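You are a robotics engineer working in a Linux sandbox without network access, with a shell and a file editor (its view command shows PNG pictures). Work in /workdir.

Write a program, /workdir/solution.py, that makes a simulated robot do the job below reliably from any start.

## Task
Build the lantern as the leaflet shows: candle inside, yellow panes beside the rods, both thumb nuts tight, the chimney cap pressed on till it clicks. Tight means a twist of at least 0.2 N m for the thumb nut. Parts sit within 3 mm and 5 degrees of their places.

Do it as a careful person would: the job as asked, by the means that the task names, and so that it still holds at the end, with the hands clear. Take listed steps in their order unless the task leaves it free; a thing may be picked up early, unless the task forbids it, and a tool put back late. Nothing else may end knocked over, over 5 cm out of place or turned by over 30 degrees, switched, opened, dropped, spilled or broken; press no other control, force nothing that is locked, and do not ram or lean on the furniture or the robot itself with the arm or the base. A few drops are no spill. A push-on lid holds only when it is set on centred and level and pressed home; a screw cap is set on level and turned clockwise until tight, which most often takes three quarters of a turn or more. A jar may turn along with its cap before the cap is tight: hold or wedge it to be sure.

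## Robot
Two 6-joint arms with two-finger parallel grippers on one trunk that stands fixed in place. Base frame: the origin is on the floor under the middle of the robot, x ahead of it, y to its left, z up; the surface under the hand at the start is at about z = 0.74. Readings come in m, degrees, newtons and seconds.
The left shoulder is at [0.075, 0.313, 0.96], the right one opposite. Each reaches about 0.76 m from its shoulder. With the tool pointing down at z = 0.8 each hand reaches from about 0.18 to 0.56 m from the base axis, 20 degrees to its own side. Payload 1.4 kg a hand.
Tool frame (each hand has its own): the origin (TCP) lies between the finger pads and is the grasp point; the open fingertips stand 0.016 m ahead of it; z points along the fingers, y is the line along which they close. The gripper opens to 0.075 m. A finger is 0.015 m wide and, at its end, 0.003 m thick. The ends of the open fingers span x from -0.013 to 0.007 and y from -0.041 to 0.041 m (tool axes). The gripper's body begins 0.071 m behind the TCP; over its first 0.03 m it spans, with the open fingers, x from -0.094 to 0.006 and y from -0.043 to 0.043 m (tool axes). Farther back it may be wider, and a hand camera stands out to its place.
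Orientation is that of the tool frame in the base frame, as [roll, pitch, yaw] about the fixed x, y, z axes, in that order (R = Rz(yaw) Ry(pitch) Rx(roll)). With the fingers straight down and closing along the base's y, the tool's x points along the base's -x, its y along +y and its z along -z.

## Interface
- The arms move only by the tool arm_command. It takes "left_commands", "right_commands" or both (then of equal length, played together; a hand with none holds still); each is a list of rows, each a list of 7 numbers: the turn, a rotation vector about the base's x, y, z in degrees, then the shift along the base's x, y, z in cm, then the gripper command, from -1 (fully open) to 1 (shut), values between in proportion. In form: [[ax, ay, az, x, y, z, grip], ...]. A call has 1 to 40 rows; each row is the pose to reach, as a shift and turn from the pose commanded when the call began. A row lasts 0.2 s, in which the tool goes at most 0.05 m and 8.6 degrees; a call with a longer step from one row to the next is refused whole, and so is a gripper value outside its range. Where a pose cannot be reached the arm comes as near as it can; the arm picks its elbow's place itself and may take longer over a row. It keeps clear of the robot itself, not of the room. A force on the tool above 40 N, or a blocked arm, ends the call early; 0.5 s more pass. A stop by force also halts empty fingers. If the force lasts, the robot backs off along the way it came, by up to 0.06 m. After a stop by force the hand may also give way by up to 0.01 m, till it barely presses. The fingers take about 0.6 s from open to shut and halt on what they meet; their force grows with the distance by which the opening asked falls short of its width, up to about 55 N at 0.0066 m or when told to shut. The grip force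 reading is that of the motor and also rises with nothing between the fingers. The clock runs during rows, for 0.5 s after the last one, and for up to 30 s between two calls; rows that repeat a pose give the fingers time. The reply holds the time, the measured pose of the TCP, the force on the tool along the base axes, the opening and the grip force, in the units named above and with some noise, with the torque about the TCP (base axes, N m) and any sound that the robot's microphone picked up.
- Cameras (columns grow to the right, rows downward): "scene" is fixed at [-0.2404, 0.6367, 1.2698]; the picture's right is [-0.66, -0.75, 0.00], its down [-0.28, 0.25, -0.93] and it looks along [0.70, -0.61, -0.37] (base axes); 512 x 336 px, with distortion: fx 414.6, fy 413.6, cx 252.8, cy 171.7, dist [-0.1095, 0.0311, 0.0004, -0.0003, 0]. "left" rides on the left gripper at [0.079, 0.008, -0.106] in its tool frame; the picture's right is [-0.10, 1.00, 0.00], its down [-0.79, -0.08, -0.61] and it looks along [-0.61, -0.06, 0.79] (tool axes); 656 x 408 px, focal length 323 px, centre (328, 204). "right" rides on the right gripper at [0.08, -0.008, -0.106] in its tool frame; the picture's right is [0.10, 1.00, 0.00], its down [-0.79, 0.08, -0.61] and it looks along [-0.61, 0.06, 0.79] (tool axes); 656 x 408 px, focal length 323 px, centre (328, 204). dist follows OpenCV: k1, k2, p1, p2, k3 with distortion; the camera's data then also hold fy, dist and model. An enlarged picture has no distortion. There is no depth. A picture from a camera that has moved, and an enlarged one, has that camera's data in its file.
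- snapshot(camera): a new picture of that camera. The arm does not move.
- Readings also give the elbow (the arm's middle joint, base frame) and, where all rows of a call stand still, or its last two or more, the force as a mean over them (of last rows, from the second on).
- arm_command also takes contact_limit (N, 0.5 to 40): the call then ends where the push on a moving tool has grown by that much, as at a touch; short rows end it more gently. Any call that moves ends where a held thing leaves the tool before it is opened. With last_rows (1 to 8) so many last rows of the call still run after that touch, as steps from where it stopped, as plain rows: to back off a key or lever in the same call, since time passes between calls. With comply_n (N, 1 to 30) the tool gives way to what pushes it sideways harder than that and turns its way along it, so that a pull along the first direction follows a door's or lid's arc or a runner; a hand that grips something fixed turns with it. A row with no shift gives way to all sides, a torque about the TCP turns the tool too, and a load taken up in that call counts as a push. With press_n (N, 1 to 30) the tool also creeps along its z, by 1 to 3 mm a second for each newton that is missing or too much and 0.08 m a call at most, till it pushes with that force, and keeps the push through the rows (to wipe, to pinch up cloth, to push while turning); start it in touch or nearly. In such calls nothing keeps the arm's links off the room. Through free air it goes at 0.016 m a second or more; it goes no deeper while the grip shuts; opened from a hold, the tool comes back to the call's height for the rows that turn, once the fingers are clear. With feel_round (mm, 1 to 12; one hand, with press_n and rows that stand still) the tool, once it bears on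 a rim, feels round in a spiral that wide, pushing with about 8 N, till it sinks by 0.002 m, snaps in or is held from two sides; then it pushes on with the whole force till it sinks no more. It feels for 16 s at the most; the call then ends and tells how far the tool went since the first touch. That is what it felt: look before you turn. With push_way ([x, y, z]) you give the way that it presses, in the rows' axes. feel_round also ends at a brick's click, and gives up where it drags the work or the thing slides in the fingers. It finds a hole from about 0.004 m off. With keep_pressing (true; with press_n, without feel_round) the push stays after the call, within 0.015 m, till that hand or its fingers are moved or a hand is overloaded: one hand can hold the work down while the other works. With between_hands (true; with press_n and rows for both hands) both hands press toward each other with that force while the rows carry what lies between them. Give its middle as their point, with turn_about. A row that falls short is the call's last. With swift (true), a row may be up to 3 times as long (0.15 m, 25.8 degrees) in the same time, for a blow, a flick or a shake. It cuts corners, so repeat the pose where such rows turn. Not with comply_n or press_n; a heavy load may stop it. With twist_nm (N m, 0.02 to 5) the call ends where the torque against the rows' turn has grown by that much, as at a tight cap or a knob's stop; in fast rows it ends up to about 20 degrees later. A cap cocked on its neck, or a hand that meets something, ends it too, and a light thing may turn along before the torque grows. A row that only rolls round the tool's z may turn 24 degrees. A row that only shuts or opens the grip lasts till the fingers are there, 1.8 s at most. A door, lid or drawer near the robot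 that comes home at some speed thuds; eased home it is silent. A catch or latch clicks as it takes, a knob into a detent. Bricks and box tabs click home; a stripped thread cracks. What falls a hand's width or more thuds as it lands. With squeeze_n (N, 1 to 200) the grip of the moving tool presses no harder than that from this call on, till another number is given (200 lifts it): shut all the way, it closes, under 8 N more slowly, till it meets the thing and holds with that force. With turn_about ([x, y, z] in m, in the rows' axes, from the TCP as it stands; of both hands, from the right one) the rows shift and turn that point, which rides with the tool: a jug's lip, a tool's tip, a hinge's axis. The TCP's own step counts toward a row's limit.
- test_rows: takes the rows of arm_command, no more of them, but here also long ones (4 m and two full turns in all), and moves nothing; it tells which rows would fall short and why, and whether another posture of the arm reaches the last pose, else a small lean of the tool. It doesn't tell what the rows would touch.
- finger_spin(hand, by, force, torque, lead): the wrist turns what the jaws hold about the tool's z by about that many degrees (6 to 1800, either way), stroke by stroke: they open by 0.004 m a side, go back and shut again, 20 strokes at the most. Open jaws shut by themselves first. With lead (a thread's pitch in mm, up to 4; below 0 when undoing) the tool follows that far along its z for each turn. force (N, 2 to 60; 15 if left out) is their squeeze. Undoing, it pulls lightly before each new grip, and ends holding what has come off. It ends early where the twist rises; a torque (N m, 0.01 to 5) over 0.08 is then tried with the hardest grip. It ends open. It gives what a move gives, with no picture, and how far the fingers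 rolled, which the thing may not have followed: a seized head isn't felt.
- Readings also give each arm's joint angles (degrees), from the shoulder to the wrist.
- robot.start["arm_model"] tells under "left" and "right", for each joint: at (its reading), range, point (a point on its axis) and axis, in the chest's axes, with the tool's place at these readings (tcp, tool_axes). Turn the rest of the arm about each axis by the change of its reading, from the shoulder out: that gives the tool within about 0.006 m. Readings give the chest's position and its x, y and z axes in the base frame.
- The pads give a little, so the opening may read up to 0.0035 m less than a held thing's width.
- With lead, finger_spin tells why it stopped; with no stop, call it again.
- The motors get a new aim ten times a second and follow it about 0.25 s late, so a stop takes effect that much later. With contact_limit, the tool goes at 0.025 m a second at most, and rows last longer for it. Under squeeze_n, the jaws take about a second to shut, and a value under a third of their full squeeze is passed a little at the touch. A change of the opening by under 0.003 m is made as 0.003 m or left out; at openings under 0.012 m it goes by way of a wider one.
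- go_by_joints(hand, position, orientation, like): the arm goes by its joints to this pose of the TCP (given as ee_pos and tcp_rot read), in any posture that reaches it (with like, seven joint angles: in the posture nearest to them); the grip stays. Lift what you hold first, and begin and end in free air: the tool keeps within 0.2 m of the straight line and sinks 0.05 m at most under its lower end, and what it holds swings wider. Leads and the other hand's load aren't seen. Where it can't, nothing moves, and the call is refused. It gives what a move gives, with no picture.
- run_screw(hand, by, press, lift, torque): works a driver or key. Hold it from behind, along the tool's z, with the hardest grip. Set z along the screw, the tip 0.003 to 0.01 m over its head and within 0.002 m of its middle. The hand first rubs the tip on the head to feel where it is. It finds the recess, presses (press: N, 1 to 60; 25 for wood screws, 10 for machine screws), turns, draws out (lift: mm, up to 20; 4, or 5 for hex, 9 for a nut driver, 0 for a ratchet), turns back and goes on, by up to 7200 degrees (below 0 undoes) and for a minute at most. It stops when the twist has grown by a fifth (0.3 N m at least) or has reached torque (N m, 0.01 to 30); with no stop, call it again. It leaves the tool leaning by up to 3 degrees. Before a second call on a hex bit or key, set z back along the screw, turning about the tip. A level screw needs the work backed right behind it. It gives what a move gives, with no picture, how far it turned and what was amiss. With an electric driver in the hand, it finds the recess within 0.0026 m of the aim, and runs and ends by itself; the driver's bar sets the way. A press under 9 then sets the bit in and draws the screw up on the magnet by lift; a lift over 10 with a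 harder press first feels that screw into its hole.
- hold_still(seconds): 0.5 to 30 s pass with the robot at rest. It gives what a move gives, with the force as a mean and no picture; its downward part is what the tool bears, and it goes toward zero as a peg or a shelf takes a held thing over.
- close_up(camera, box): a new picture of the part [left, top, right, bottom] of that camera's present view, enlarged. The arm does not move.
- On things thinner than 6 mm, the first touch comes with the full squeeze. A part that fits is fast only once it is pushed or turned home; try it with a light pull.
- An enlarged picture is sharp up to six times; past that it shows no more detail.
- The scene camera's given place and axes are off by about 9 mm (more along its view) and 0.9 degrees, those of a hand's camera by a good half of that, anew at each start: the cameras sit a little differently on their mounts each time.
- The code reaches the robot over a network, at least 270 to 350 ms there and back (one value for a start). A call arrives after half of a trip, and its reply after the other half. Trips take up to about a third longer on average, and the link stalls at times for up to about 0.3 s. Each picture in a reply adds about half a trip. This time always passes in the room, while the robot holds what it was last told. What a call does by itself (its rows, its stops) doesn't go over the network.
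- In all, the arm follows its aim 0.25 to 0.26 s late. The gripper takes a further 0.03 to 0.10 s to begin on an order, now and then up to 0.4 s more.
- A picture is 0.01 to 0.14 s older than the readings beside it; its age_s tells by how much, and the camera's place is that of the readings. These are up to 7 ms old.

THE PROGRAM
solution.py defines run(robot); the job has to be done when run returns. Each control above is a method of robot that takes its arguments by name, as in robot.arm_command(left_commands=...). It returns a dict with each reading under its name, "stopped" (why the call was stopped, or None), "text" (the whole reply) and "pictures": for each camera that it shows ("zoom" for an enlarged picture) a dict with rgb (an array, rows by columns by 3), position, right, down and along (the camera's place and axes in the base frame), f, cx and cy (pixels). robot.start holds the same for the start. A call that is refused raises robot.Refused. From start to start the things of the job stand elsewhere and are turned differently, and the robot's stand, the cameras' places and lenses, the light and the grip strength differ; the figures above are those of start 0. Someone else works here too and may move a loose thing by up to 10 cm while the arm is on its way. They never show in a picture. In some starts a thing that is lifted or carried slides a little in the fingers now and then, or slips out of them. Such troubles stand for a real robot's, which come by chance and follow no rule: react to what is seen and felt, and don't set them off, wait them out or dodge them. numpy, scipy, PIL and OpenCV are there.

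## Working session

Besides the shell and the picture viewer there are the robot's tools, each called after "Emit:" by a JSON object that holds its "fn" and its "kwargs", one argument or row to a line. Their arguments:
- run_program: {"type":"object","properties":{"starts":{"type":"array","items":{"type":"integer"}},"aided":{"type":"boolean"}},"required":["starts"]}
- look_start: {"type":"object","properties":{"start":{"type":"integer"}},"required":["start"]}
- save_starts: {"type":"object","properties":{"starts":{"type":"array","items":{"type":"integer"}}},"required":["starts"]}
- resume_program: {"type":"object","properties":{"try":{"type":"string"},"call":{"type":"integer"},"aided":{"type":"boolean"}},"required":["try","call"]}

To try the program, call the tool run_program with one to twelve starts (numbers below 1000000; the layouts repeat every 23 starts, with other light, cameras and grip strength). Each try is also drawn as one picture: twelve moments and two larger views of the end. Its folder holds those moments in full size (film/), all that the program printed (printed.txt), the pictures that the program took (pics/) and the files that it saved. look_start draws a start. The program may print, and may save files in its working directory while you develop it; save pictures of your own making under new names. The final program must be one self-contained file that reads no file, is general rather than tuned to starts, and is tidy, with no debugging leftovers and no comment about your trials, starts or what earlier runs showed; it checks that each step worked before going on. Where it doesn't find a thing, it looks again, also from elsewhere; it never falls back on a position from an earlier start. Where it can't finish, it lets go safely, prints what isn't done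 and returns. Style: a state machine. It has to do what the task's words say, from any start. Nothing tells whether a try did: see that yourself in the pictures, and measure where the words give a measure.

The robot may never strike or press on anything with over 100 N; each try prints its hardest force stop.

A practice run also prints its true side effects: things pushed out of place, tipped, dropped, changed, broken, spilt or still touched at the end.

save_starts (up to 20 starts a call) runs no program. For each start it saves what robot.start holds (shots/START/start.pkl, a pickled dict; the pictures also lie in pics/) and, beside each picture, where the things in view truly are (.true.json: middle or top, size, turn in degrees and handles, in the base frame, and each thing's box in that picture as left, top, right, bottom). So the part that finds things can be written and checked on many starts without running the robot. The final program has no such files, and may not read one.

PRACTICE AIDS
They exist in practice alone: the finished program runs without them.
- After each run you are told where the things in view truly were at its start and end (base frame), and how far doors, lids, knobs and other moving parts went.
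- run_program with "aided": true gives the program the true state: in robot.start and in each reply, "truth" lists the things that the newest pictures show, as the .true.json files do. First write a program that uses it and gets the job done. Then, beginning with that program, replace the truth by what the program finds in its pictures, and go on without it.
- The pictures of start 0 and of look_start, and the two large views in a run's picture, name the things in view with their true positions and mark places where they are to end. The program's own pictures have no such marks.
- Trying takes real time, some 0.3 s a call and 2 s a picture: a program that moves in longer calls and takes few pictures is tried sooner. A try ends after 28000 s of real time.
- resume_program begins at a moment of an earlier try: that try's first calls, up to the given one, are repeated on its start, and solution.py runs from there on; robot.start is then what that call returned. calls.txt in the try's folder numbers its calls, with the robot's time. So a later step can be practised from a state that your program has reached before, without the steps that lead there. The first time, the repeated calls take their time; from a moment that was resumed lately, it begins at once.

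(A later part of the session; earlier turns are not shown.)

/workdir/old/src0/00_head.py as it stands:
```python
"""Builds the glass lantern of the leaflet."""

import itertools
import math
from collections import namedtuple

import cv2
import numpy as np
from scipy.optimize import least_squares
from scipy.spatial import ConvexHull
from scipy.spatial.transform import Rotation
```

View /workdir/tmp/a.png

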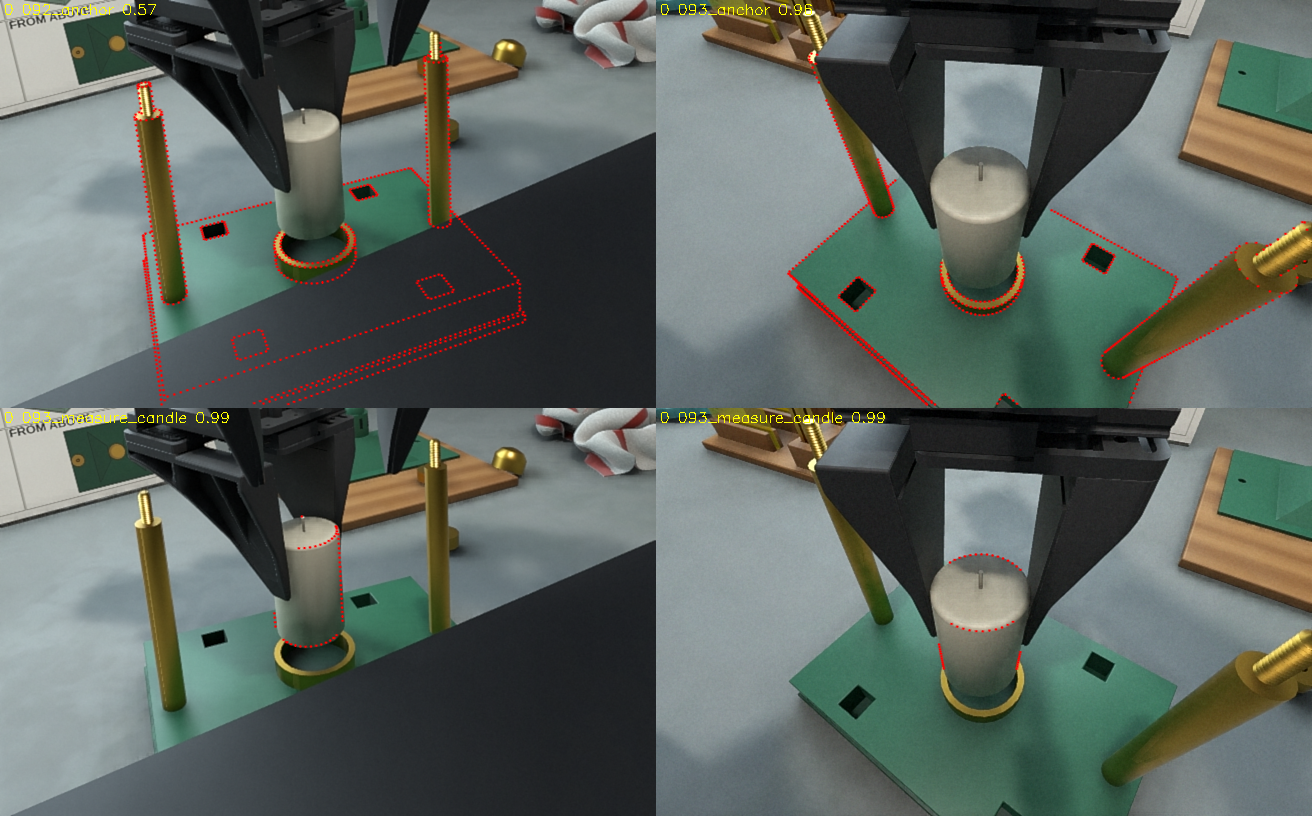

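```bash
cd /workdir && wc -l src/*
```

```text
   14 src/00_head.py
  118 src/10_geometry.py
   61 src/20_kinematics.py
  150 src/30_shapes.py
  106 src/35_parts.py
  290 src/40_vision.py
  139 src/50_calibration.py
  138 src/55_arm.py
  186 src/60_workplace.py
  287 src/65_finding.py
  185 src/70_handling.py
  130 src/75_fitting.py
   77 src/80_job.py
 1881 total
```

```bash
cd /workdir && cat src/00_head.py src/10_geometry.py src/20_kinematics.py
```

```text
"""Builds the glass lantern of the leaflet."""

import itertools
import math
from collections import namedtuple
from functools import cached_property, lru_cache

import cv2
import numpy as np
from numpy.lib.stride_tricks import sliding_window_view
from scipy.spatial import ConvexHull
from scipy.spatial.transform import Rotation

cv2.setNumThreads(1)
# ---------------------------------------------------------------- geometry
# Lengths are in metres and angles in degrees; a pose is a 4 x 4 matrix.

X, Y, Z = np.eye(3)
MM = 1e-3


def vec(*values):
    return np.array(values, float)


def length(v):
    return float(np.linalg.norm(v))


def unit(v):
    return np.asarray(v, float) / np.linalg.norm(v, axis=-1, keepdims=True)


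def level(v):
    """The horizontal part of a vector."""
    return vec(v[0], v[1], 0)


def turn(rotvec):
    """Rotation matrix of a rotation vector."""
    return cv2.Rodrigues(np.radians(np.asarray(rotvec, float)))[0]


def turn_of(R):
    """Rotation vector of a rotation matrix."""
    return Rotation.from_matrix(R[:3, :3]).as_rotvec(degrees=True)


def pose(p=(0, 0, 0), R=None):
    T = np.eye(4)
    T[:3, 3] = p
    if R is not None:
        T[:3, :3] = R
    return T


def flat_pose(x, y, z, yaw):
    return pose((x, y, z), turn(Z * yaw))


def origin(T):
    return T[:3, 3].copy()


def inverse(T):
    return pose(-T[:3, :3].T @ T[:3, 3], T[:3, :3].T)


def apply(T, points):
    return np.asarray(points, float) @ T[:3, :3].T + T[:3, 3]


def shifted(T, shift):
    return pose(T[:3, 3] + shift, T[:3, :3])


def turned(T, R, about):
    """T turned by the rotation R about a point."""
    return pose(about + R @ (T[:3, 3] - about), R @ T[:3, :3])


def nudged(T, step):
    """T moved by a step (shift, then turn) along and about its own axes."""
    return T @ pose(step[:3], turn(step[3:]))


def step_between(A, B):
    """The step that nudges A onto B."""
    D = inverse(A) @ B
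    return np.r_[D[:3, 3], turn_of(D)]


def between(A, B, share):
    return nudged(A, share * step_between(A, B))


def wrap(angle, period=360.0):
    return (angle + period / 2) % period - period / 2


def heading(v):
    return math.degrees(math.atan2(v[1], v[0]))


def yaw_of(T):
    return heading(T[:3, 0])


def toward(azimuth, elevation=0.0):
    a, e = math.radians(azimuth), math.radians(elevation)
    return vec(math.cos(a) * math.cos(e), math.sin(a) * math.cos(e), math.sin(e))


def angle_between(a, b):
    return math.degrees(math.acos(np.clip(unit(a) @ unit(b), -1, 1)))


def lean_of(T):
    return angle_between(T[:3, 2], Z)


def swing(a, b):
    """The shortest rotation that takes direction a to direction b."""
    axis = np.cross(unit(a), unit(b))
    if length(axis) < 1e-9:
        axis = np.cross(a, X if abs(unit(a)[0]) < 0.9 else Y)
    return turn(unit(axis) * angle_between(a, b))


def spread(shift, angle):
    """The covariance of a pose that is so uncertain along and about its own axes."""
    return np.diag(np.r_[np.ones(3) * shift, np.ones(3) * angle] ** 2)
# ---------------------------------------------------------------- arm kinematics

ROOTS = {"left": vec(0.06, 0.3, 0.96), "right": vec(0.06, -0.3, 0.96)}
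SHOULDER_OUT, UPPER_ARM, FOREARM, WRIST_DROP = 0.02, 0.264, vec(0.245, 0, 0.06), 0.0739
WRIST_TO_TCP = vec(0.044, 0, 0.1663)
FINGERS_DOWN = np.diag([-1.0, 1.0, -1.0])
JOINT_LOW, JOINT_HIGH = vec(-110, -25, 30, -87, -87, -117), vec(110, 105, 150, 87, 87, 117)
JOINT_SPRING = np.radians(vec(80, 80, 80, 20, 10, 10))


def tool_axes(yaw, tilt=0.0):
    """Fingers down with the camera behind them, then tipped forward and turned to a heading."""
    return turn(Z * yaw) @ turn(-Y * tilt) @ FINGERS_DOWN


def chain(hand, q):
    """The tool's pose, and a point on and the direction of each joint's axis."""
    plane = turn(Z * q[0])
    shoulder = ROOTS[hand] + plane[:, 0] * SHOULDER_OUT
    elbow = shoulder + toward(q[0], 90 - q[1]) * UPPER_ARM
    wrist = elbow + plane @ turn(Y * (q[1] + q[2] - 90)) @ FOREARM
    pitched = plane @ turn(Y * (q[1] + q[2] + q[3] - 180))
    centre = wrist - pitched[:, 2] * WRIST_DROP
    rolled = pitched @ turn(X * q[4])
    R = rolled @ turn(Z * q[5]) @ FINGERS_DOWN
    points = np.array([ROOTS[hand], shoulder, elbow, wrist, centre, centre])
    axes = np.array([Z, plane[:, 1], plane[:, 1], plane[:, 1], pitched[:, 0], rolled[:, 2]])
    return pose(centre + R @ WRIST_TO_TCP, R), points, axes


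def forward(hand, q):
    return chain(hand, q)[0]


def backward(hand, T):
    """Joint angles for a pose of the tool; out of reach, the elbow comes out straight."""
    centre = T[:3, 3] - T[:3, :3] @ WRIST_TO_TCP - ROOTS[hand]
    bearing = heading(centre)
    M = turn(-Z * bearing) @ T[:3, :3] @ FINGERS_DOWN
    pitch = math.atan2(M[0, 2], M[2, 2])
    out = math.hypot(centre[0], centre[1]) - SHOULDER_OUT + WRIST_DROP * math.sin(pitch)
    up = centre[2] + WRIST_DROP * math.cos(pitch)
    fore = math.hypot(FOREARM[0], FOREARM[2])
    cosine = (out ** 2 + up ** 2 - UPPER_ARM ** 2 - fore ** 2) / (2 * UPPER_ARM * fore)
    bend = math.acos(max(-1, min(1, cosine)))
    lift = math.atan2(out, up) - math.atan2(fore * math.sin(bend), UPPER_ARM + fore * math.cos(bend))
    elbow = bend + math.atan2(FOREARM[2], FOREARM[0])
    rest = (lift, elbow, pitch + math.pi - lift - elbow,
            math.asin(max(-1, min(1, -M[1, 2]))), math.atan2(M[1, 0], M[1, 1]))
    return np.r_[bearing, np.degrees(rest)]


def joint_room(q):
    """How far the joints are from their nearest limit."""
    return float(np.minimum(q - JOINT_LOW, JOINT_HIGH - q).min())


def joint_torques(hand, q, force, at):
    """What a force, acting at a point given in the tool's frame, puts on the joints."""
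    T, points, axes = chain(hand, q)
    return (np.cross(apply(T, at) - points, force) * axes).sum(1)
```

```bash
cd /workdir && cat src/30_shapes.py src/35_parts.py
```

```text
# ---------------------------------------------------------------- edge models


class Shape:
    """A rigid part as a set of edges, and of convex solids that hide edges and can be hit.
    Of a smooth one only the outline shows reliably."""

    def __init__(self, smooth=False):
        self.lines, self.circles, self.cones, self.solids = [], [], [], []
        self.smooth = smooth

    def path(self, corners):
        self.lines += list(zip(corners, corners[1:]))
        return self

    def loop(self, corners):
        return self.path([*corners, corners[0]])

    def circle(self, radius, z, centre=(0, 0)):
        self.circles.append((vec(*centre, z), radius))
        return self

    def solid(self, corners):
        planes = np.unique(ConvexHull(corners).equations.round(6), axis=0)
        self.solids.append((np.asarray(corners, float), planes))
        return self

    def stack(self, levels, centre=(0, 0)):
        """A square-cut solid through levels of (half x, half y, z)."""
        rings = np.array([rectangle(a, b, z, centre) for a, b, z in levels])
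        self.loop(rings[0]).loop(rings[-1])
        for k in range(4):
            self.path(rings[:, k])
        return self.solid(np.vstack(rings))

    def lathe(self, levels, centre=(0, 0), rims=(0, -1)):
        """A round solid through levels of (radius, z)."""
        for k in rims:
            self.circle(*levels[k], centre)
        for (r0, z0), (r1, z1) in zip(levels, levels[1:]):
            self.cones.append((vec(*centre, z0), r0, vec(*centre, z1), r1))
        spokes = np.array([toward(a) for a in range(0, 360, 10 if self.smooth else 20)])
        return self.solid(np.vstack([vec(*centre, z) + r * spokes for r, z in levels]))

    def scaled(self, factor):
        other = Shape(self.smooth)
        other.lines = [(np.multiply(a, factor), np.multiply(b, factor)) for a, b in self.lines]
        other.circles = [(c * factor, r * factor) for c, r in self.circles]
        other.cones = [tuple(v * factor for v in cone) for cone in self.cones]
        other.solids = [(c * factor, p * (1, 1, 1, factor)) for c, p in self.solids]
        return other

    def add(self, other, T):
        """Take in another shape, which stands upright at the pose T."""
        self.lines += list(apply(T, np.reshape(other.lines, (-1, 2, 3))))
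        self.circles += [(apply(T, c), r) for c, r in other.circles]
        self.cones += [(apply(T, a), r0, apply(T, b), r1) for a, r0, b, r1 in other.cones]
        self.solids += [(apply(T, c), p @ inverse(T)) for c, p in other.solids]
        return self

    @cached_property
    def corners(self):
        return np.vstack([corners for corners, _ in self.solids])

    @cached_property
    def middle(self):
        return (self.corners.min(0) + self.corners.max(0)) / 2

    @cached_property
    def extent(self):
        return self.corners.max(0) - self.middle

    @cached_property
    def radius(self):
        return np.linalg.norm(self.corners - self.middle, axis=1).max()

    @cached_property
    def skin(self):
        """Points spread over the solids' surfaces."""
        lines = [corners[[face[k - 1], face[k]]] for corners, _ in self.solids
                 for face in ConvexHull(corners).simplices for k in range(3)]
        points = np.vstack([self.corners, spread_along(lines, 8 * MM)[0]])
        return points[np.unique((points / (3 * MM)).round(), axis=0, return_index=True)[1]]

    def samples(self, eye, spacing):
        """Points on the edges as seen from the eye, and the edges' directions there."""
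        points, ways = ([part] for part in spread_along(self.lines + self._outlines(eye), spacing))
        for centre, radius in self.circles:
            a = np.linspace(0, 2 * np.pi, max(10, int(2 * np.pi * radius / spacing)), False)
            points.append(centre + radius * np.column_stack([np.cos(a), np.sin(a), 0 * a]))
            ways.append(np.column_stack([-np.sin(a), np.cos(a), 0 * a]))
        return np.vstack(points), np.vstack(ways)

    def _outlines(self, eye):
        lines = []
        for a, r0, b, r1 in self.cones:
            v = eye - a
            grazing = (r0 + (r1 - r0) * v[2] / (b[2] - a[2])) / max(math.hypot(*v[:2]), 1e-9)
            if abs(grazing) < 1:
                for side in (-1, 1):
                    spoke = toward(heading(v) + side * math.degrees(math.acos(grazing)))
                    lines.append((a + r0 * spoke, b + r1 * spoke))
        return lines

    def hides(self, eye, points, margin):
        """Which points lie behind the solids, these being grown by the margin."""
        hidden = np.zeros(len(points), bool)
        rays = points - eye
        miss = np.linalg.norm(np.cross(unit(rays), self.middle - eye), axis=1)
        near = miss < self.radius + 2 * abs(margin)
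        if near.any():
            for _, planes in self.solids:
                start = planes[:, :3] @ eye + planes[:, 3] - margin
                rate = planes[:, :3] @ rays[near].T
                at = -start[:, None] / np.where(np.abs(rate) < 1e-12, 1e-12, rate)
                enter = np.where(rate < 0, at, 0).max(0)
                leave = np.where(rate >= 0, at, 1).min(0)
                hidden[near] |= enter < np.minimum(leave, 1)
        return hidden

    def distance(self, points):
        """About how far each point lies outside the solids."""
        return np.min([(planes[:, :3] @ points.T + planes[:, 3:]).max(0)
                       for _, planes in self.solids], axis=0)


def spread_along(lines, spacing):
    """Evenly spaced points on straight lines, and the lines' directions there."""
    lines = np.array(lines, float).reshape(-1, 2, 3)
    spans = lines[:, 1] - lines[:, 0]
    counts = (np.linalg.norm(spans, axis=1) / spacing).astype(int) + 1
    line = np.repeat(np.arange(len(lines)), counts)
    share = (np.arange(len(line)) - (np.cumsum(counts) - counts)[line] + 0.5) / counts[line]
    return lines[line, 0] + share[:, None] * spans[line], unit(spans)[line]


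def gap_between(a, A, b, B, limit):
    """The gap between shape a at pose A and shape b at pose B, as far as it is under the limit."""
    gap = limit
    if length(apply(A, a.middle) - apply(B, b.middle)) < a.radius + b.radius + limit:
        for one, other, T in ((a, b, inverse(B) @ A), (b, a, inverse(A) @ B)):
            points = apply(T, one.skin)
            points = points[(np.abs(points - other.middle) < other.extent + limit).all(1)]
            if len(points):
                gap = min(gap, other.distance(points).min())
    return gap


def rectangle(a, b, z, centre=(0, 0)):
    return vec(*centre, z) + np.array([(a, b, 0), (-a, b, 0), (-a, -b, 0), (a, -b, 0)])
# ---------------------------------------------------------------- the parts
# Each part's frame has its origin in the middle of its underside, with z up.
# The shapes are drawn in millimetres.

TABLE = 0.74
SIDES = (-1, 1)
QUARTERS = list(itertools.product(SIDES, SIDES))
RACK_ROW = (-69, -23, 23, 69)


def make_base():
    shape = Shape().stack([(94, 67, 0), (94, 67, 5)]).stack([(92, 65, 5), (92, 65, 24)])
    for i, j in QUARTERS:
        shape.loop(rectangle(7.4, 7.4, 24, (50 * i, 50 * j)))
    for i in SIDES:
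        shape.lathe([(6.5, 24), (6.5, 130)], (80.1 * i, 0))
        shape.lathe([(3, 130), (3, 146)], (80.1 * i, 0), rims=(-1,))
    return shape.lathe([(23, 24), (23, 34)]).circle(19.5, 34).scaled(MM)


def make_post():
    def bar(half, taper, centre):
        tip = half - taper
        shape.stack([(tip, tip, 0), (half, half, 5), (half, half, 119), (tip, tip, 124)], centre)
    shape = Shape()
    bar(3, 0.95, (0, 0))
    for i, j in QUARTERS:
        bar(2.57, 1.08, (4.43 * i, 4.43 * j))
    return shape.scaled(MM)


def make_pane():
    shape = Shape()
    half = (45, 0), (46.5, 2), (46.5, 103), (45, 105)
    rim = [*half, *((-x, z) for x, z in half[::-1])]
    for side in SIDES:
        shape.loop([vec(x, 1.5 * side, z) for x, z in rim])
    return shape.solid([a for a, _ in shape.lines]).scaled(MM)


def make_roof():
    shape = Shape().stack([(94, 67, 0), (94, 67, 3.4)]).stack([(48, 56.2, 3.4), (17, 17, 27.5)])
    shape.lathe([(15, 27.5), (15, 49.6)])
    shape.lathe([(11.3, 49.6), (11.3, 59), (10.3, 62)], rims=(0, 2))
    return shape.circle(4, 3.4, (80, 0)).circle(4, 3.4, (-80, 0)).scaled(MM)


def make_rack():
    shape = Shape().stack([(95, 95, 0), (95, 95, 10)])
    shape.stack([(88.3, 14, 10), (88.3, 14, 34)], (0, -66))
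    for x in RACK_ROW:
        shape.stack([(7.7, 45, 10), (7.7, 45, 30)], (x, 40))
    return shape.scaled(MM)


@lru_cache(maxsize=None)
def make_hand(half, camera=False):
    """The gripper in its tool frame, for half its opening; its edges are those its camera sees."""
    shape = Shape()
    for side in SIDES:
        tip, knuckle, root, outer, heel = (
            [vec(x, side * (y + half), z) for x, y, z in corners] for corners in (
                [(-7.7, -0.2, 14.8), (6, 0, 16), (6, 2.8, 16), (-7.7, 2.7, 14.8)],
                [(6.1, 0.3, -11.4), (6.2, 7.6, -11.4), (-28.5, 1, -11.4), (-28.5, 6, -11.4)],
                [(8.2, 20, -63.1), (8.2, 4, -63.1), (-66, 2, -55), (-70, 22, -63)],
                [(6.2, 25.2, -53.2)],
                [(-44.7, 1.3, -30.6)]))
        shape.path(heel + tip[:3] + knuckle[1:2] + outer).path(root[:2])
        shape.solid(tip + knuckle).solid(knuckle + outer + root)
    shape.solid(np.vstack([rectangle(51, max(43, half + 25), z, (-44, 0)) for z in (-65, -101)]))
    shape.solid(np.vstack([rectangle(34, 34, z, (-44, 0)) for z in (-101, -200)]))
    if camera:
        lens = pose((80, 0, -106), turn(-Y * 37.5))
        shape.solid(apply(lens, np.vstack([rectangle(22, 30, z) for z in (3, -28)])))
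        shape.solid(np.vstack([rectangle(50, 12, z, (40, 0)) for z in (-122, -140)]))
    return shape.scaled(MM)


def hand_shape(opening, camera=False):
    return make_hand(round(opening / MM * 2) / 4, camera)


BASE, POST, PANE, ROOF, RACK = make_base(), make_post(), make_pane(), make_roof(), make_rack()
CANDLE = Shape().lathe([(17.5, 0), (19, 1.6), (19, 58.5), (18.4, 59.8)]).scaled(MM)
NUT = Shape().lathe([(12.8, 5), (12.8, 15.1)]).lathe([(7, 0), (7, 5)], rims=(0,))
NUT = NUT.circle(3.3, 15.1).scaled(MM)
CAP = Shape(smooth=True).lathe([(17, 0), (17, 12.6), (10.6, 21.6), (1, 24)], rims=(0, 1, 2)).scaled(MM)
BOARD = Shape().stack([(110, 110, 0), (110, 110, 10)]).scaled(MM)
PLATFORM = Shape().stack([(150, 500, 740), (150, 500, 915)]).scaled(MM)

# How a thing looks and how it is held. spin: the turn that leaves it as it was, 0 if it is round;
# leans: the angles at which it may come to rest; weight and squeeze in newtons; hold: the point by
# which it is gripped; sides: the turn between the ways to grip it there; width: its thickness
# there; depth: how far along the fingers that point comes to lie (these in millimetres).
Kind = namedtuple("Kind", "name shape colours spin leans weight squeeze hold sides width depth")
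KINDS = {row[0]: Kind(*row) for row in (
    ("base", BASE, ("green",), 180, (0,), 13, 200, (80.1, 0, 84), 15, 13, -3),
    ("rack", RACK, ("wood", "brass", "red"), 360, (0,), 5, 200, (-46, -66, 25), 180, 28, 7),
    ("board", BOARD, ("wood",), 90, (0,), 0, None, None, None, None, None),
    ("candle", CANDLE, ("white", "grey"), 0, (0, 70, 90), 0.6, 25, (0, 0, 40), 15, 38, 6),
    ("post", POST, ("brass",), 90, (0, 90), 1.4, 200, (0, 0, 110), 90, 14, 5),
    ("red pane", PANE, ("red",), 180, (0,), 0.7, 25, (0, 0, 88), 180, 3, 5),
    ("yellow pane", PANE, ("brass",), 180, (0,), 0.7, 25, (0, 0, 88), 180, 3, 5),
    ("roof", ROOF, ("green",), 180, (0,), 1.7, 200, (0, 0, 41), 10, 30, 8),
    ("nut", NUT, ("brass",), 0, (0, 22, 52, 90, 180), 0.4, 30, (0, 0, 10), 15, 25, 10),
    ("cap", CAP, ("brass",), 0, (0, 20, 35, 90, 180), 0.5, 30, (0, 0, 8), 15, 34, 11))}
```

```bash
cd /workdir && cat src/40_vision.py src/50_calibration.py
```

```text
# ---------------------------------------------------------------- pictures

LINEAR = ((np.arange(256) / 255) ** 2.2).astype(np.float32)
EDGE_FLOOR = 0.025
DIRECTIONS = 8
PAD = 64

Blocker = namedtuple("Blocker", "shape pose margin")
Fit = namedtuple("Fit", "pose info share count")


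class Picture:
    """A picture of a hand camera; place is the camera's pose and slack how far that may be off."""

    def __init__(self, data, place, slack=1.5 * MM):
        self.rgb = np.ascontiguousarray(np.asarray(data["rgb"])[:, :, :3])
        self.f = float(data["f"])
        self.centre = vec(data["cx"] - 0.5, data["cy"] - 0.5)
        self.size = vec(*self.rgb.shape[1::-1])
        self.place, self.slack, self.blockers = place, slack, []
        self.clear = np.ones(self.rgb.shape[:2], np.uint8)
        self.fields = {}
        r, g, b = cv2.split(cv2.GaussianBlur(cv2.LUT(self.rgb, LINEAR), (0, 0), 0.8))
        self.tones = cv2.merge([(r + g + b) / 3, 1.2 * (r - g), 0.7 * ((r + g) / 2 - b)])
        self.brightness = cv2.GaussianBlur(self.tones[:, :, 0], (0, 0), 1.0) + 0.02

    @property
    def eye(self):
        return self.place[:3, 3]

    def local(self, points):
        return (np.asarray(points, float) - self.eye) @ self.place[:3, :3]

    def pixels(self, points):
        seen = self.local(points)
        return seen[..., :2] / np.maximum(seen[..., 2:], 1e-3) * self.f + self.centre

    def rays(self, pixels):
        flat = (np.asarray(pixels, float) - self.centre) / self.f
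        return np.concatenate([flat, np.ones_like(flat[..., :1])], axis=-1) @ self.place[:3, :3].T

    def at_height(self, pixels, z):
        rays = self.rays(pixels)
        return self.eye + rays * (z - self.eye[2]) / np.minimum(rays[..., 2:], -1e-3)

    def outline(self, shape, T):
        """The pixels that a shape covers."""
        mask = np.zeros_like(self.clear)
        for corners, _ in shape.solids:
            pixels = self.pixels(apply(T, corners)).clip(-2e4, 2e4)
            cv2.fillConvexPoly(mask, cv2.convexHull(pixels.round().astype(np.int32)), 1)
        return mask

    def mask_out(self, shape, T, margin):
        gap = cv2.distanceTransform(1 - self.outline(shape, T), cv2.DIST_L2, 3)
        self.clear[gap < margin] = 0

    def shows(self, pixels):
        inside = ((pixels > 3) & (pixels < self.size - 4)).all(-1)
        u, v = np.where(inside[:, None], pixels, 0).round().astype(int).T
        return inside & (self.clear[v, u] > 0)

    def edges_near(self, pixels, normals, reach, keep=3):
        """Offsets and strengths of the strongest edges along each normal."""
        pitch = max(0.5, reach / 24)
        offsets = np.arange(-reach - pitch, reach + 1.5 * pitch, pitch)
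        along = normals[:, None, ::-1] * (1, -1)
        line = pixels[:, None] + normals[:, None] * offsets[:, None]
        profile = sum(sample(self.tones, line + k * along) for k in (-1.5, 0, 1.5)) / 3
        change = np.linalg.norm(np.gradient(profile, pitch, axis=1), axis=2)
        before, here, after = change[:, :-2], change[:, 1:-1], change[:, 2:]
        strength = here / sample(self.brightness, line[:, 1:-1])
        peak = (here > before) & (here >= after) & (strength > EDGE_FLOOR)
        peak &= strength > 0.2 * strength.max(1, keepdims=True)
        bend = np.minimum(before - 2 * here + after, -1e-9)
        place = offsets[1:-1] + 0.5 * pitch * (before - after) / bend
        best = np.argsort(-strength * peak, axis=1)[:, :keep]
        return (np.take_along_axis(np.where(peak, place, 1e6), best, 1),
                np.take_along_axis(strength, best, 1))

    @cached_property
    def colours(self):
        """A mask for each material's colour."""
        r, g, b = cv2.split(np.log(cv2.GaussianBlur(self.rgb, (0, 0), 0.8).astype(np.float32) + 6))
        red, yellow = r - g + 0.03, g - b - 0.02
        brass = (yellow - np.maximum(red, 0) > 0.25) & (red > -0.2)
        grey = (np.abs(red - 0.02) < 0.17) & (np.abs(yellow - 0.05) < 0.17)
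        weight = (grey & (self.clear > 0)).astype(np.float32)
        window = (int(self.f / 4),) * 2
        table = cv2.blur(g * weight, window) / (cv2.blur(weight, window) + 1e-6)
        return {"green": (red < -0.17) & (yellow > 0.03),
                "brass": brass,
                "wood": (red > 0.14) & (yellow > 0.12) & ~brass & (red - yellow < 0.2),
                "red": (red > 0.4) & (red - yellow > 0.3),
                "grey": grey,
                "white": grey & (g > table + 0.14)}

    def unclaimed(self):
        """The pixels that neither the fingers nor any known thing may cover."""
        claimed = sum((self.outline(other.shape, other.pose) for other in self.blockers), 1 - self.clear)
        return cv2.dilate(claimed, np.ones((9, 9), np.uint8)) == 0

    def coloured(self, shape, T, colours, within):
        """The share of a shape's pixels within a mask that have one of the colours."""
        inside = (self.outline(shape, T) > 0) & within
        fitting = np.any([self.colours[colour][inside] for colour in colours], axis=0)
        return fitting.sum() / (inside.sum() + 10)

    @cached_property
    def edges(self):
        """Strength (0 to 1) and direction of the edge at each pixel."""
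        gx = cv2.Sobel(self.tones, cv2.CV_32F, 1, 0, scale=1 / 8)
        gy = cv2.Sobel(self.tones, cv2.CV_32F, 0, 1, scale=1 / 8)
        xx, yy, xy = (np.einsum("ijk,ijk->ij", a, b) for a, b in ((gx, gx), (gy, gy), (gx, gy)))
        strength = np.sqrt(xx + yy) / self.brightness
        strength = np.clip((strength - EDGE_FLOOR) / (3 * EDGE_FLOOR), 0, 1) * self.clear
        return strength, np.arctan2(2 * xy, xx - yy)

    def field(self, scale):
        """For each direction a shrunken map that is high on its edges and zero on average."""
        if scale not in self.fields:
            strength, doubled = self.edges
            maps = []
            for k in range(DIRECTIONS):
                m = strength * np.clip(3 * np.cos(doubled - 2 * np.pi * k / DIRECTIONS) - 1.6, 0, 1)
                if scale > 1:
                    m = cv2.dilate(m, np.ones((scale, scale), np.uint8))
                    m = cv2.resize(m, None, fx=1 / scale, fy=1 / scale, interpolation=cv2.INTER_AREA)
                m = cv2.GaussianBlur(m, (0, 0), 0.7) - 0.7 * cv2.blur(m, (11, 11))
                maps.append(np.pad(m, 2 * PAD))
            self.fields[scale] = np.array(maps, np.float32)
        return self.fields[scale]


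def sample(image, pixels):
    return cv2.remap(image, pixels.astype(np.float32), None, cv2.INTER_LINEAR,
                     borderMode=cv2.BORDER_REPLICATE)


def hidden(eye, points, blockers):
    """Which of the points something hides."""
    covered = np.zeros(len(points), bool)
    for other in blockers:
        back = inverse(other.pose)
        covered |= other.shape.hides(apply(back, eye), apply(back, points), other.margin)
    return covered


def facing_edges(picture, shape, T, spacing=6.0):
    """Points and directions (in the shape's frame) of the edges that nothing hides."""
    eye = apply(inverse(T), picture.eye)
    points, ways = shape.samples(eye, spacing * length(shape.middle - eye) / picture.f)
    beyond = 2 * points - eye if shape.smooth else points
    keep = ~shape.hides(eye, beyond, -0.12 * MM) & (picture.local(apply(T, points))[:, 2] > 0.02)
    keep &= np.abs((ways * unit(points - eye)).sum(1)) < 0.985
    points, ways = points[keep], ways[keep]
    keep = ~hidden(picture.eye, apply(T, points), picture.blockers)
    return points[keep], ways[keep]


def edge_pixels(picture, T, points, ways):
    pixels = picture.pixels(apply(T, points))
    along = unit(picture.pixels(apply(T, points + 1e-4 * ways)) - pixels + 1e-12)
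    return pixels, along[:, ::-1] * (1, -1)


def search(picture, shape, guesses, reach, scale=2, keep_height=True):
    """Slide each guessed pose over the picture by up to reach pixels; gives (score, pose) each."""
    span = int(np.clip(reach / scale, 1, PAD))
    windows = sliding_window_view(picture.field(scale), (2 * span + 1,) * 2, axis=(1, 2))
    found = []
    for T in guesses:
        points, ways = facing_edges(picture, shape, T, spacing=3.0 * scale)
        pixels, normals = edge_pixels(picture, T, points, ways)
        near = ((pixels > -span * scale) & (pixels < picture.size + (span - 2) * scale)).all(1)
        if near.sum() < 8:
            found.append((0.0, T))
            continue
        u, v = ((pixels[near] + 0.5) / scale + 2 * PAD - span).astype(int).T
        k = np.round(np.arctan2(*normals[near].T[::-1]) / np.pi * DIRECTIONS).astype(int)
        scores = windows[k % DIRECTIONS, v, u].sum(0) / len(points)
        row, column = np.unravel_index(scores.argmax(), scores.shape)
        middle = apply(T, shape.middle)
        pixel = picture.pixels(middle) + (vec(column, row) - span) * scale
        if keep_height:
            moved = shifted(T, picture.at_height(pixel, middle[2]) - middle)
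        else:
            moved = turned(T, swing(middle - picture.eye, picture.rays(pixel)), picture.eye)
        found.append((float(scores.max()), moved))
    return found


def best_first(found):
    return sorted(found, key=lambda entry: -entry[0])


class EdgeMatch:
    """A shape's edge points paired with the edges that one picture shows near them."""

    def __init__(self, picture, shape, T, reach):
        points, ways = facing_edges(picture, shape, T)
        pixels, normals = edge_pixels(picture, T, points, ways)
        shown = picture.shows(pixels)
        self.picture, self.points, self.normals = picture, points[shown], normals[shown]
        self.targets = self.strengths = np.zeros((0, 1))
        if shown.any():
            offsets, self.strengths = picture.edges_near(pixels[shown], self.normals, reach)
            self.targets = (pixels * normals).sum(1)[shown, None] + offsets

    def misses(self, T):
        """For each point the distance to the nearest edge, and how clear that edge is."""
        here = (self.picture.pixels(apply(T, self.points)) * self.normals).sum(1)
        gaps = self.targets - here[:, None]
        nearest = np.arange(len(gaps)), np.abs(gaps).argmin(1)
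        return gaps[nearest], np.minimum(self.strengths[nearest] / (3 * EDGE_FLOOR), 1)

    def hits(self, T):
        misses, clarity = self.misses(T)
        return clarity * np.clip(2 - np.abs(misses), 0, 1)

    def rates(self, T):
        """Pixels that each point moves along its normal for a unit step of the pose."""
        seen = self.picture.local(apply(T, self.points))
        inward = -(self.normals * seen[:, :2]).sum(1) / seen[:, 2]
        push = np.column_stack([self.normals, inward]) * self.picture.f / seen[:, 2:]
        push = push @ self.picture.place[:3, :3].T @ T[:3, :3]
        return np.hstack([push, np.radians(np.cross(self.points, push))])

    def equations(self, T, width):
        rates, (misses, clarity) = self.rates(T), self.misses(T)
        weights = clarity / (1 + (misses / width) ** 2) ** 2 / max(width, 1.5) ** 2
        return rates.T @ (rates * weights[:, None]), rates.T @ (weights * misses)


def firmness(picture, shape, T):
    """How firmly a picture binds a pose, given its camera's slack and the doubt in its depth."""
    sight = apply(inverse(T), picture.eye) - shape.middle
    doubt = spread(picture.slack, 0.1 + 100 * picture.slack)
    doubt[:3, :3] += np.outer(sight, sight) * (0.12 * MM / shape.radius) ** 2
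    return np.linalg.inv(doubt)


def fit_edges(pictures, shape, T, doubt, starts=None, reaches=(10, 5, 3)):
    """Refine the pose T, whose covariance is doubt, so that the shape's edges meet those in the
    pictures; starts may tell for each picture about where it shows the shape."""
    prior, stiffness = T, np.linalg.inv(doubt)
    firm = [firmness(picture, shape, T) for picture in pictures]
    slips = [step_between(T, start) for start in starts or [T] * len(pictures)]
    for reach in reaches:
        matches = [EdgeMatch(picture, shape, nudged(T, slip), reach)
                   for picture, slip in zip(pictures, slips)]
        for width in np.geomspace(reach * 0.7, max(0.7, reach * 0.2), 5):
            info, pull, parts = np.zeros((6, 6)), stiffness @ step_between(T, prior), []
            for match, slip, C in zip(matches, slips, firm):
                H, b = match.equations(nudged(T, slip), width)
                give, b = np.linalg.inv(H + C), b + H @ slip
                info, pull = info + C @ give @ H, pull + C @ give @ b
                parts.append((give @ b, give @ H))
            step = np.linalg.solve(info + stiffness, pull)
            T, slips = nudged(T, step), [a - B @ step for a, B in parts]
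    hits = np.concatenate([m.hits(nudged(T, slip)) for m, slip in zip(matches, slips)])
    return Fit(T, info, float(hits.sum() / max(len(hits), 1)), len(hits))


def locate(picture, shape, T, doubt, enough=0.88, rounds=3):
    """The best fit of a shape near the pose T, starting from many poses within the doubt."""
    best = fit_edges([picture], shape, T, doubt, reaches=(10, 6, 4, 3))
    steps = np.random.default_rng(0).standard_normal((rounds, 24, 6)) @ np.linalg.cholesky(doubt).T
    middle = apply(T, shape.middle)
    scatter = picture.pixels([apply(nudged(T, step), shape.middle) for step in steps[0]])
    reach = np.clip(3.2 * (scatter - picture.pixels(middle)).std(0).max(), 8, 150)
    scale = int(np.clip(shape.radius * picture.f / length(middle - picture.eye) / 40, 1, 4))
    for number, batch in enumerate(steps):
        if best.share > enough:
            break
        centre = best.pose if number % 2 else T
        guesses = [nudged(centre, step * (0.5 if number % 2 else 1.3)) for step in batch]
        aim = apply(centre, shape.middle) - picture.eye
        guesses = [turned(G, swing(apply(G, shape.middle) - picture.eye, aim), picture.eye)
                   for G in [centre, *guesses]]
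        for _, start in best_first(search(picture, shape, guesses, reach, scale, False))[:3]:
            fit = fit_edges([picture], shape, T, doubt, [start], (3 * scale + 2, 2 * scale + 2, 4, 3))
            best = max(best, fit, key=lambda f: merit(f, T, doubt))
    return best


def merit(fit, T, doubt):
    """A fit's share, less a little if it is far from what was expected or rests on few edges."""
    step = step_between(T, fit.pose)
    return fit.share - 0.002 * step @ np.linalg.solve(doubt, step) - 3 / (fit.count + 3)
# ---------------------------------------------------------------- self-calibration


class Calibration:
    """A Kalman filter that learns from pictures of the fingers and of the lantern's base
    where each tool and camera truly is for given readings, and where the base stands."""

    OFFSET, FLEX, LOCAL, ROOT, MOUNT = (np.arange(6) + 6 * k for k in range(5))
    FIRST, PLACE = {"left": 0, "right": 30}, np.arange(60, 63)
    MEAN = np.r_[np.zeros(6), 0, 1.2, -1, 8, 13, 3, np.zeros(10), -1.1, np.zeros(7)]
    LOCAL_DOUBT = vec(0.06, 0.1, 0.1, 0.15, 0.15, 0.15)
    DOUBT = np.r_[0.15, 0.8, 0.8, 2.5, 2, 2, 0.1, 1, 2, 4, 3, 6, LOCAL_DOUBT,
                  12 * MM, 2 * MM, 3 * MM, 0.1, 0.4, 0.3, 4 * MM, 3 * MM, 5 * MM, 0.35, 0.35, 0.35]
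    BACKLASH = vec(0.12, 0.04, 0.04, 0.05, 0.05, 0.05)
    HAND_CENTRE = vec(-0.04, 0, -0.12)

    def __init__(self, given_mounts):
        self.given_mounts = given_mounts
        self.x = np.r_[self.MEAN, self.MEAN, 0, 0, 0]
        self.cov = np.diag(np.r_[self.DOUBT, self.DOUBT, 0, 0, 0] ** 2)
        self.last_seen = {hand: np.zeros(6) for hand in ROOTS}

    def part(self, hand, which):
        return self.x[self.FIRST[hand] + which]

    def nearness(self, hand, q):
        """How much of the error seen in the last picture is still there in this posture."""
        return math.exp(-np.abs(q - self.last_seen[hand]).max() / 40)

    def levers(self, hand, q):
        return joint_torques(hand, q, -Z, self.HAND_CENTRE)

    def true_joints(self, hand, q):
        return (q + self.part(hand, self.OFFSET) + self.part(hand, self.FLEX) * self.levers(hand, q)
                + self.part(hand, self.LOCAL) * self.nearness(hand, q))

    def root_error(self, hand):
        return nudged(pose(ROOTS[hand]), self.part(hand, self.ROOT)) @ pose(-ROOTS[hand])

    def tool(self, hand, q):
        return self.root_error(hand) @ forward(hand, self.true_joints(hand, q))

    def joints(self, hand, T):
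        """The readings at which the tool truly has the pose T."""
        wanted = q = backward(hand, inverse(self.root_error(hand)) @ T)
        for _ in range(2):
            q = wanted - (self.true_joints(hand, q) - q)
        return q

    def mount(self, hand):
        return nudged(self.given_mounts[hand], self.part(hand, self.MOUNT))

    def camera(self, hand, q):
        return self.tool(hand, q) @ self.mount(hand)

    @property
    def pose(self):
        """Where the base stands."""
        x, y, yaw = self.x[self.PLACE]
        return flat_pose(x, y, TABLE, yaw)

    def place_base(self, T, shift=0.03, angle=10.0):
        """Start afresh with the base somewhere near T."""
        self.x[self.PLACE] = T[0, 3], T[1, 3], yaw_of(T)
        self.cov[self.PLACE], self.cov[:, self.PLACE] = 0, 0
        self.cov[self.PLACE, self.PLACE] = np.square([shift, shift, angle])

    def learn(self, model, noise):
        """An iterated update; model gives the residual and its rates for the present state."""
        start = self.x.copy()
        for _ in range(3):
            residual, H = model()
            gain = self.cov @ H.T @ np.linalg.inv(H @ self.cov @ H.T + noise)
            self.x = start + gain @ (residual + H @ (self.x - start))
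        rest = np.eye(len(start)) - gain @ H
        self.cov = rest @ self.cov @ rest.T + gain @ noise @ gain.T

    def see_fingers(self, hand, seen, info):
        """seen is the tool's pose in its camera's frame."""
        def model():
            mount, H = self.mount(hand), np.zeros((6, len(self.x)))
            H[:, self.FIRST[hand] + self.MOUNT] = -frame_rates(mount, np.eye(4))
            return step_between(inverse(mount), seen), H
        self.learn(model, covariance(info) + spread(0.2 * MM, 0.2))

    def rates(self, hand, q, T):
        """How the pose at which a camera sees T, taken to ride on the base, changes with the
        state; and the covariance that backlash adds."""
        first, H = self.FIRST[hand], np.zeros((6, len(self.x)))
        _, points, axes = chain(hand, self.true_joints(hand, q))
        joints = -turn_rates(points, axes, T)
        H[:, first + self.OFFSET] = joints
        H[:, first + self.FLEX] = joints * self.levers(hand, q)
        H[:, first + self.LOCAL] = joints * self.nearness(hand, q)
        H[:, first + self.ROOT] = -frame_rates(pose(ROOTS[hand]), T)
        H[:, first + self.MOUNT] = -frame_rates(self.camera(hand, q), T)
        H[:, self.PLACE] = frame_rates(pose(origin(self.pose)), T)[:, [0, 1, 5]]
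        return H, joints * self.BACKLASH ** 2 @ joints.T

    def doubt(self, hand, q, T):
        """The covariance of the pose at which a camera will see T."""
        H, backlash = self.rates(hand, q, T)
        return 2 * (H @ self.cov @ H.T + backlash) + spread(1 * MM, 0.25)

    def see_base(self, hand, q, seen, info):
        """seen is the base's pose in the camera's frame."""
        def model():
            residual = step_between(self.pose, self.camera(hand, q) @ seen)
            return residual, self.rates(hand, q, self.pose)[0]
        local, kept = self.FIRST[hand] + self.LOCAL, self.nearness(hand, q)
        self.x[local] *= kept
        self.cov[local] *= kept
        self.cov[:, local] *= kept
        self.cov[local, local] += (1 - kept ** 2) * self.LOCAL_DOUBT ** 2
        self.cov[self.PLACE, self.PLACE] += np.square([0.1 * MM, 0.1 * MM, 0.05])
        self.last_seen[hand] = q
        H, backlash = self.rates(hand, q, self.pose)
        noise = covariance(info) + backlash + spread(0.25 * MM, 0.06)
        residual = model()[0]
        surprise = residual @ np.linalg.solve(H @ self.cov @ H.T + noise, residual)
        self.learn(model, noise * max(1, surprise / 12) ** 2)
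        return surprise  #DBG


def covariance(info):
    return np.linalg.inv(info + np.linalg.inv(spread(0.05, 20)))


def turn_rates(points, axes, T):
    """The step of T for one degree about each of the axes, which pass through the points."""
    shifts = np.radians(np.cross(axes, origin(T) - points))
    return np.hstack([shifts @ T[:3, :3], axes @ T[:3, :3]]).T


def frame_rates(frame, T):
    """The step of T when it rides on a frame that makes a unit step."""
    axes = frame[:3, :3].T
    shifts = np.vstack([(axes @ T[:3, :3]).T, np.zeros((3, 3))])
    return np.hstack([shifts, turn_rates(np.tile(origin(frame), (3, 1)), axes, T)])
```

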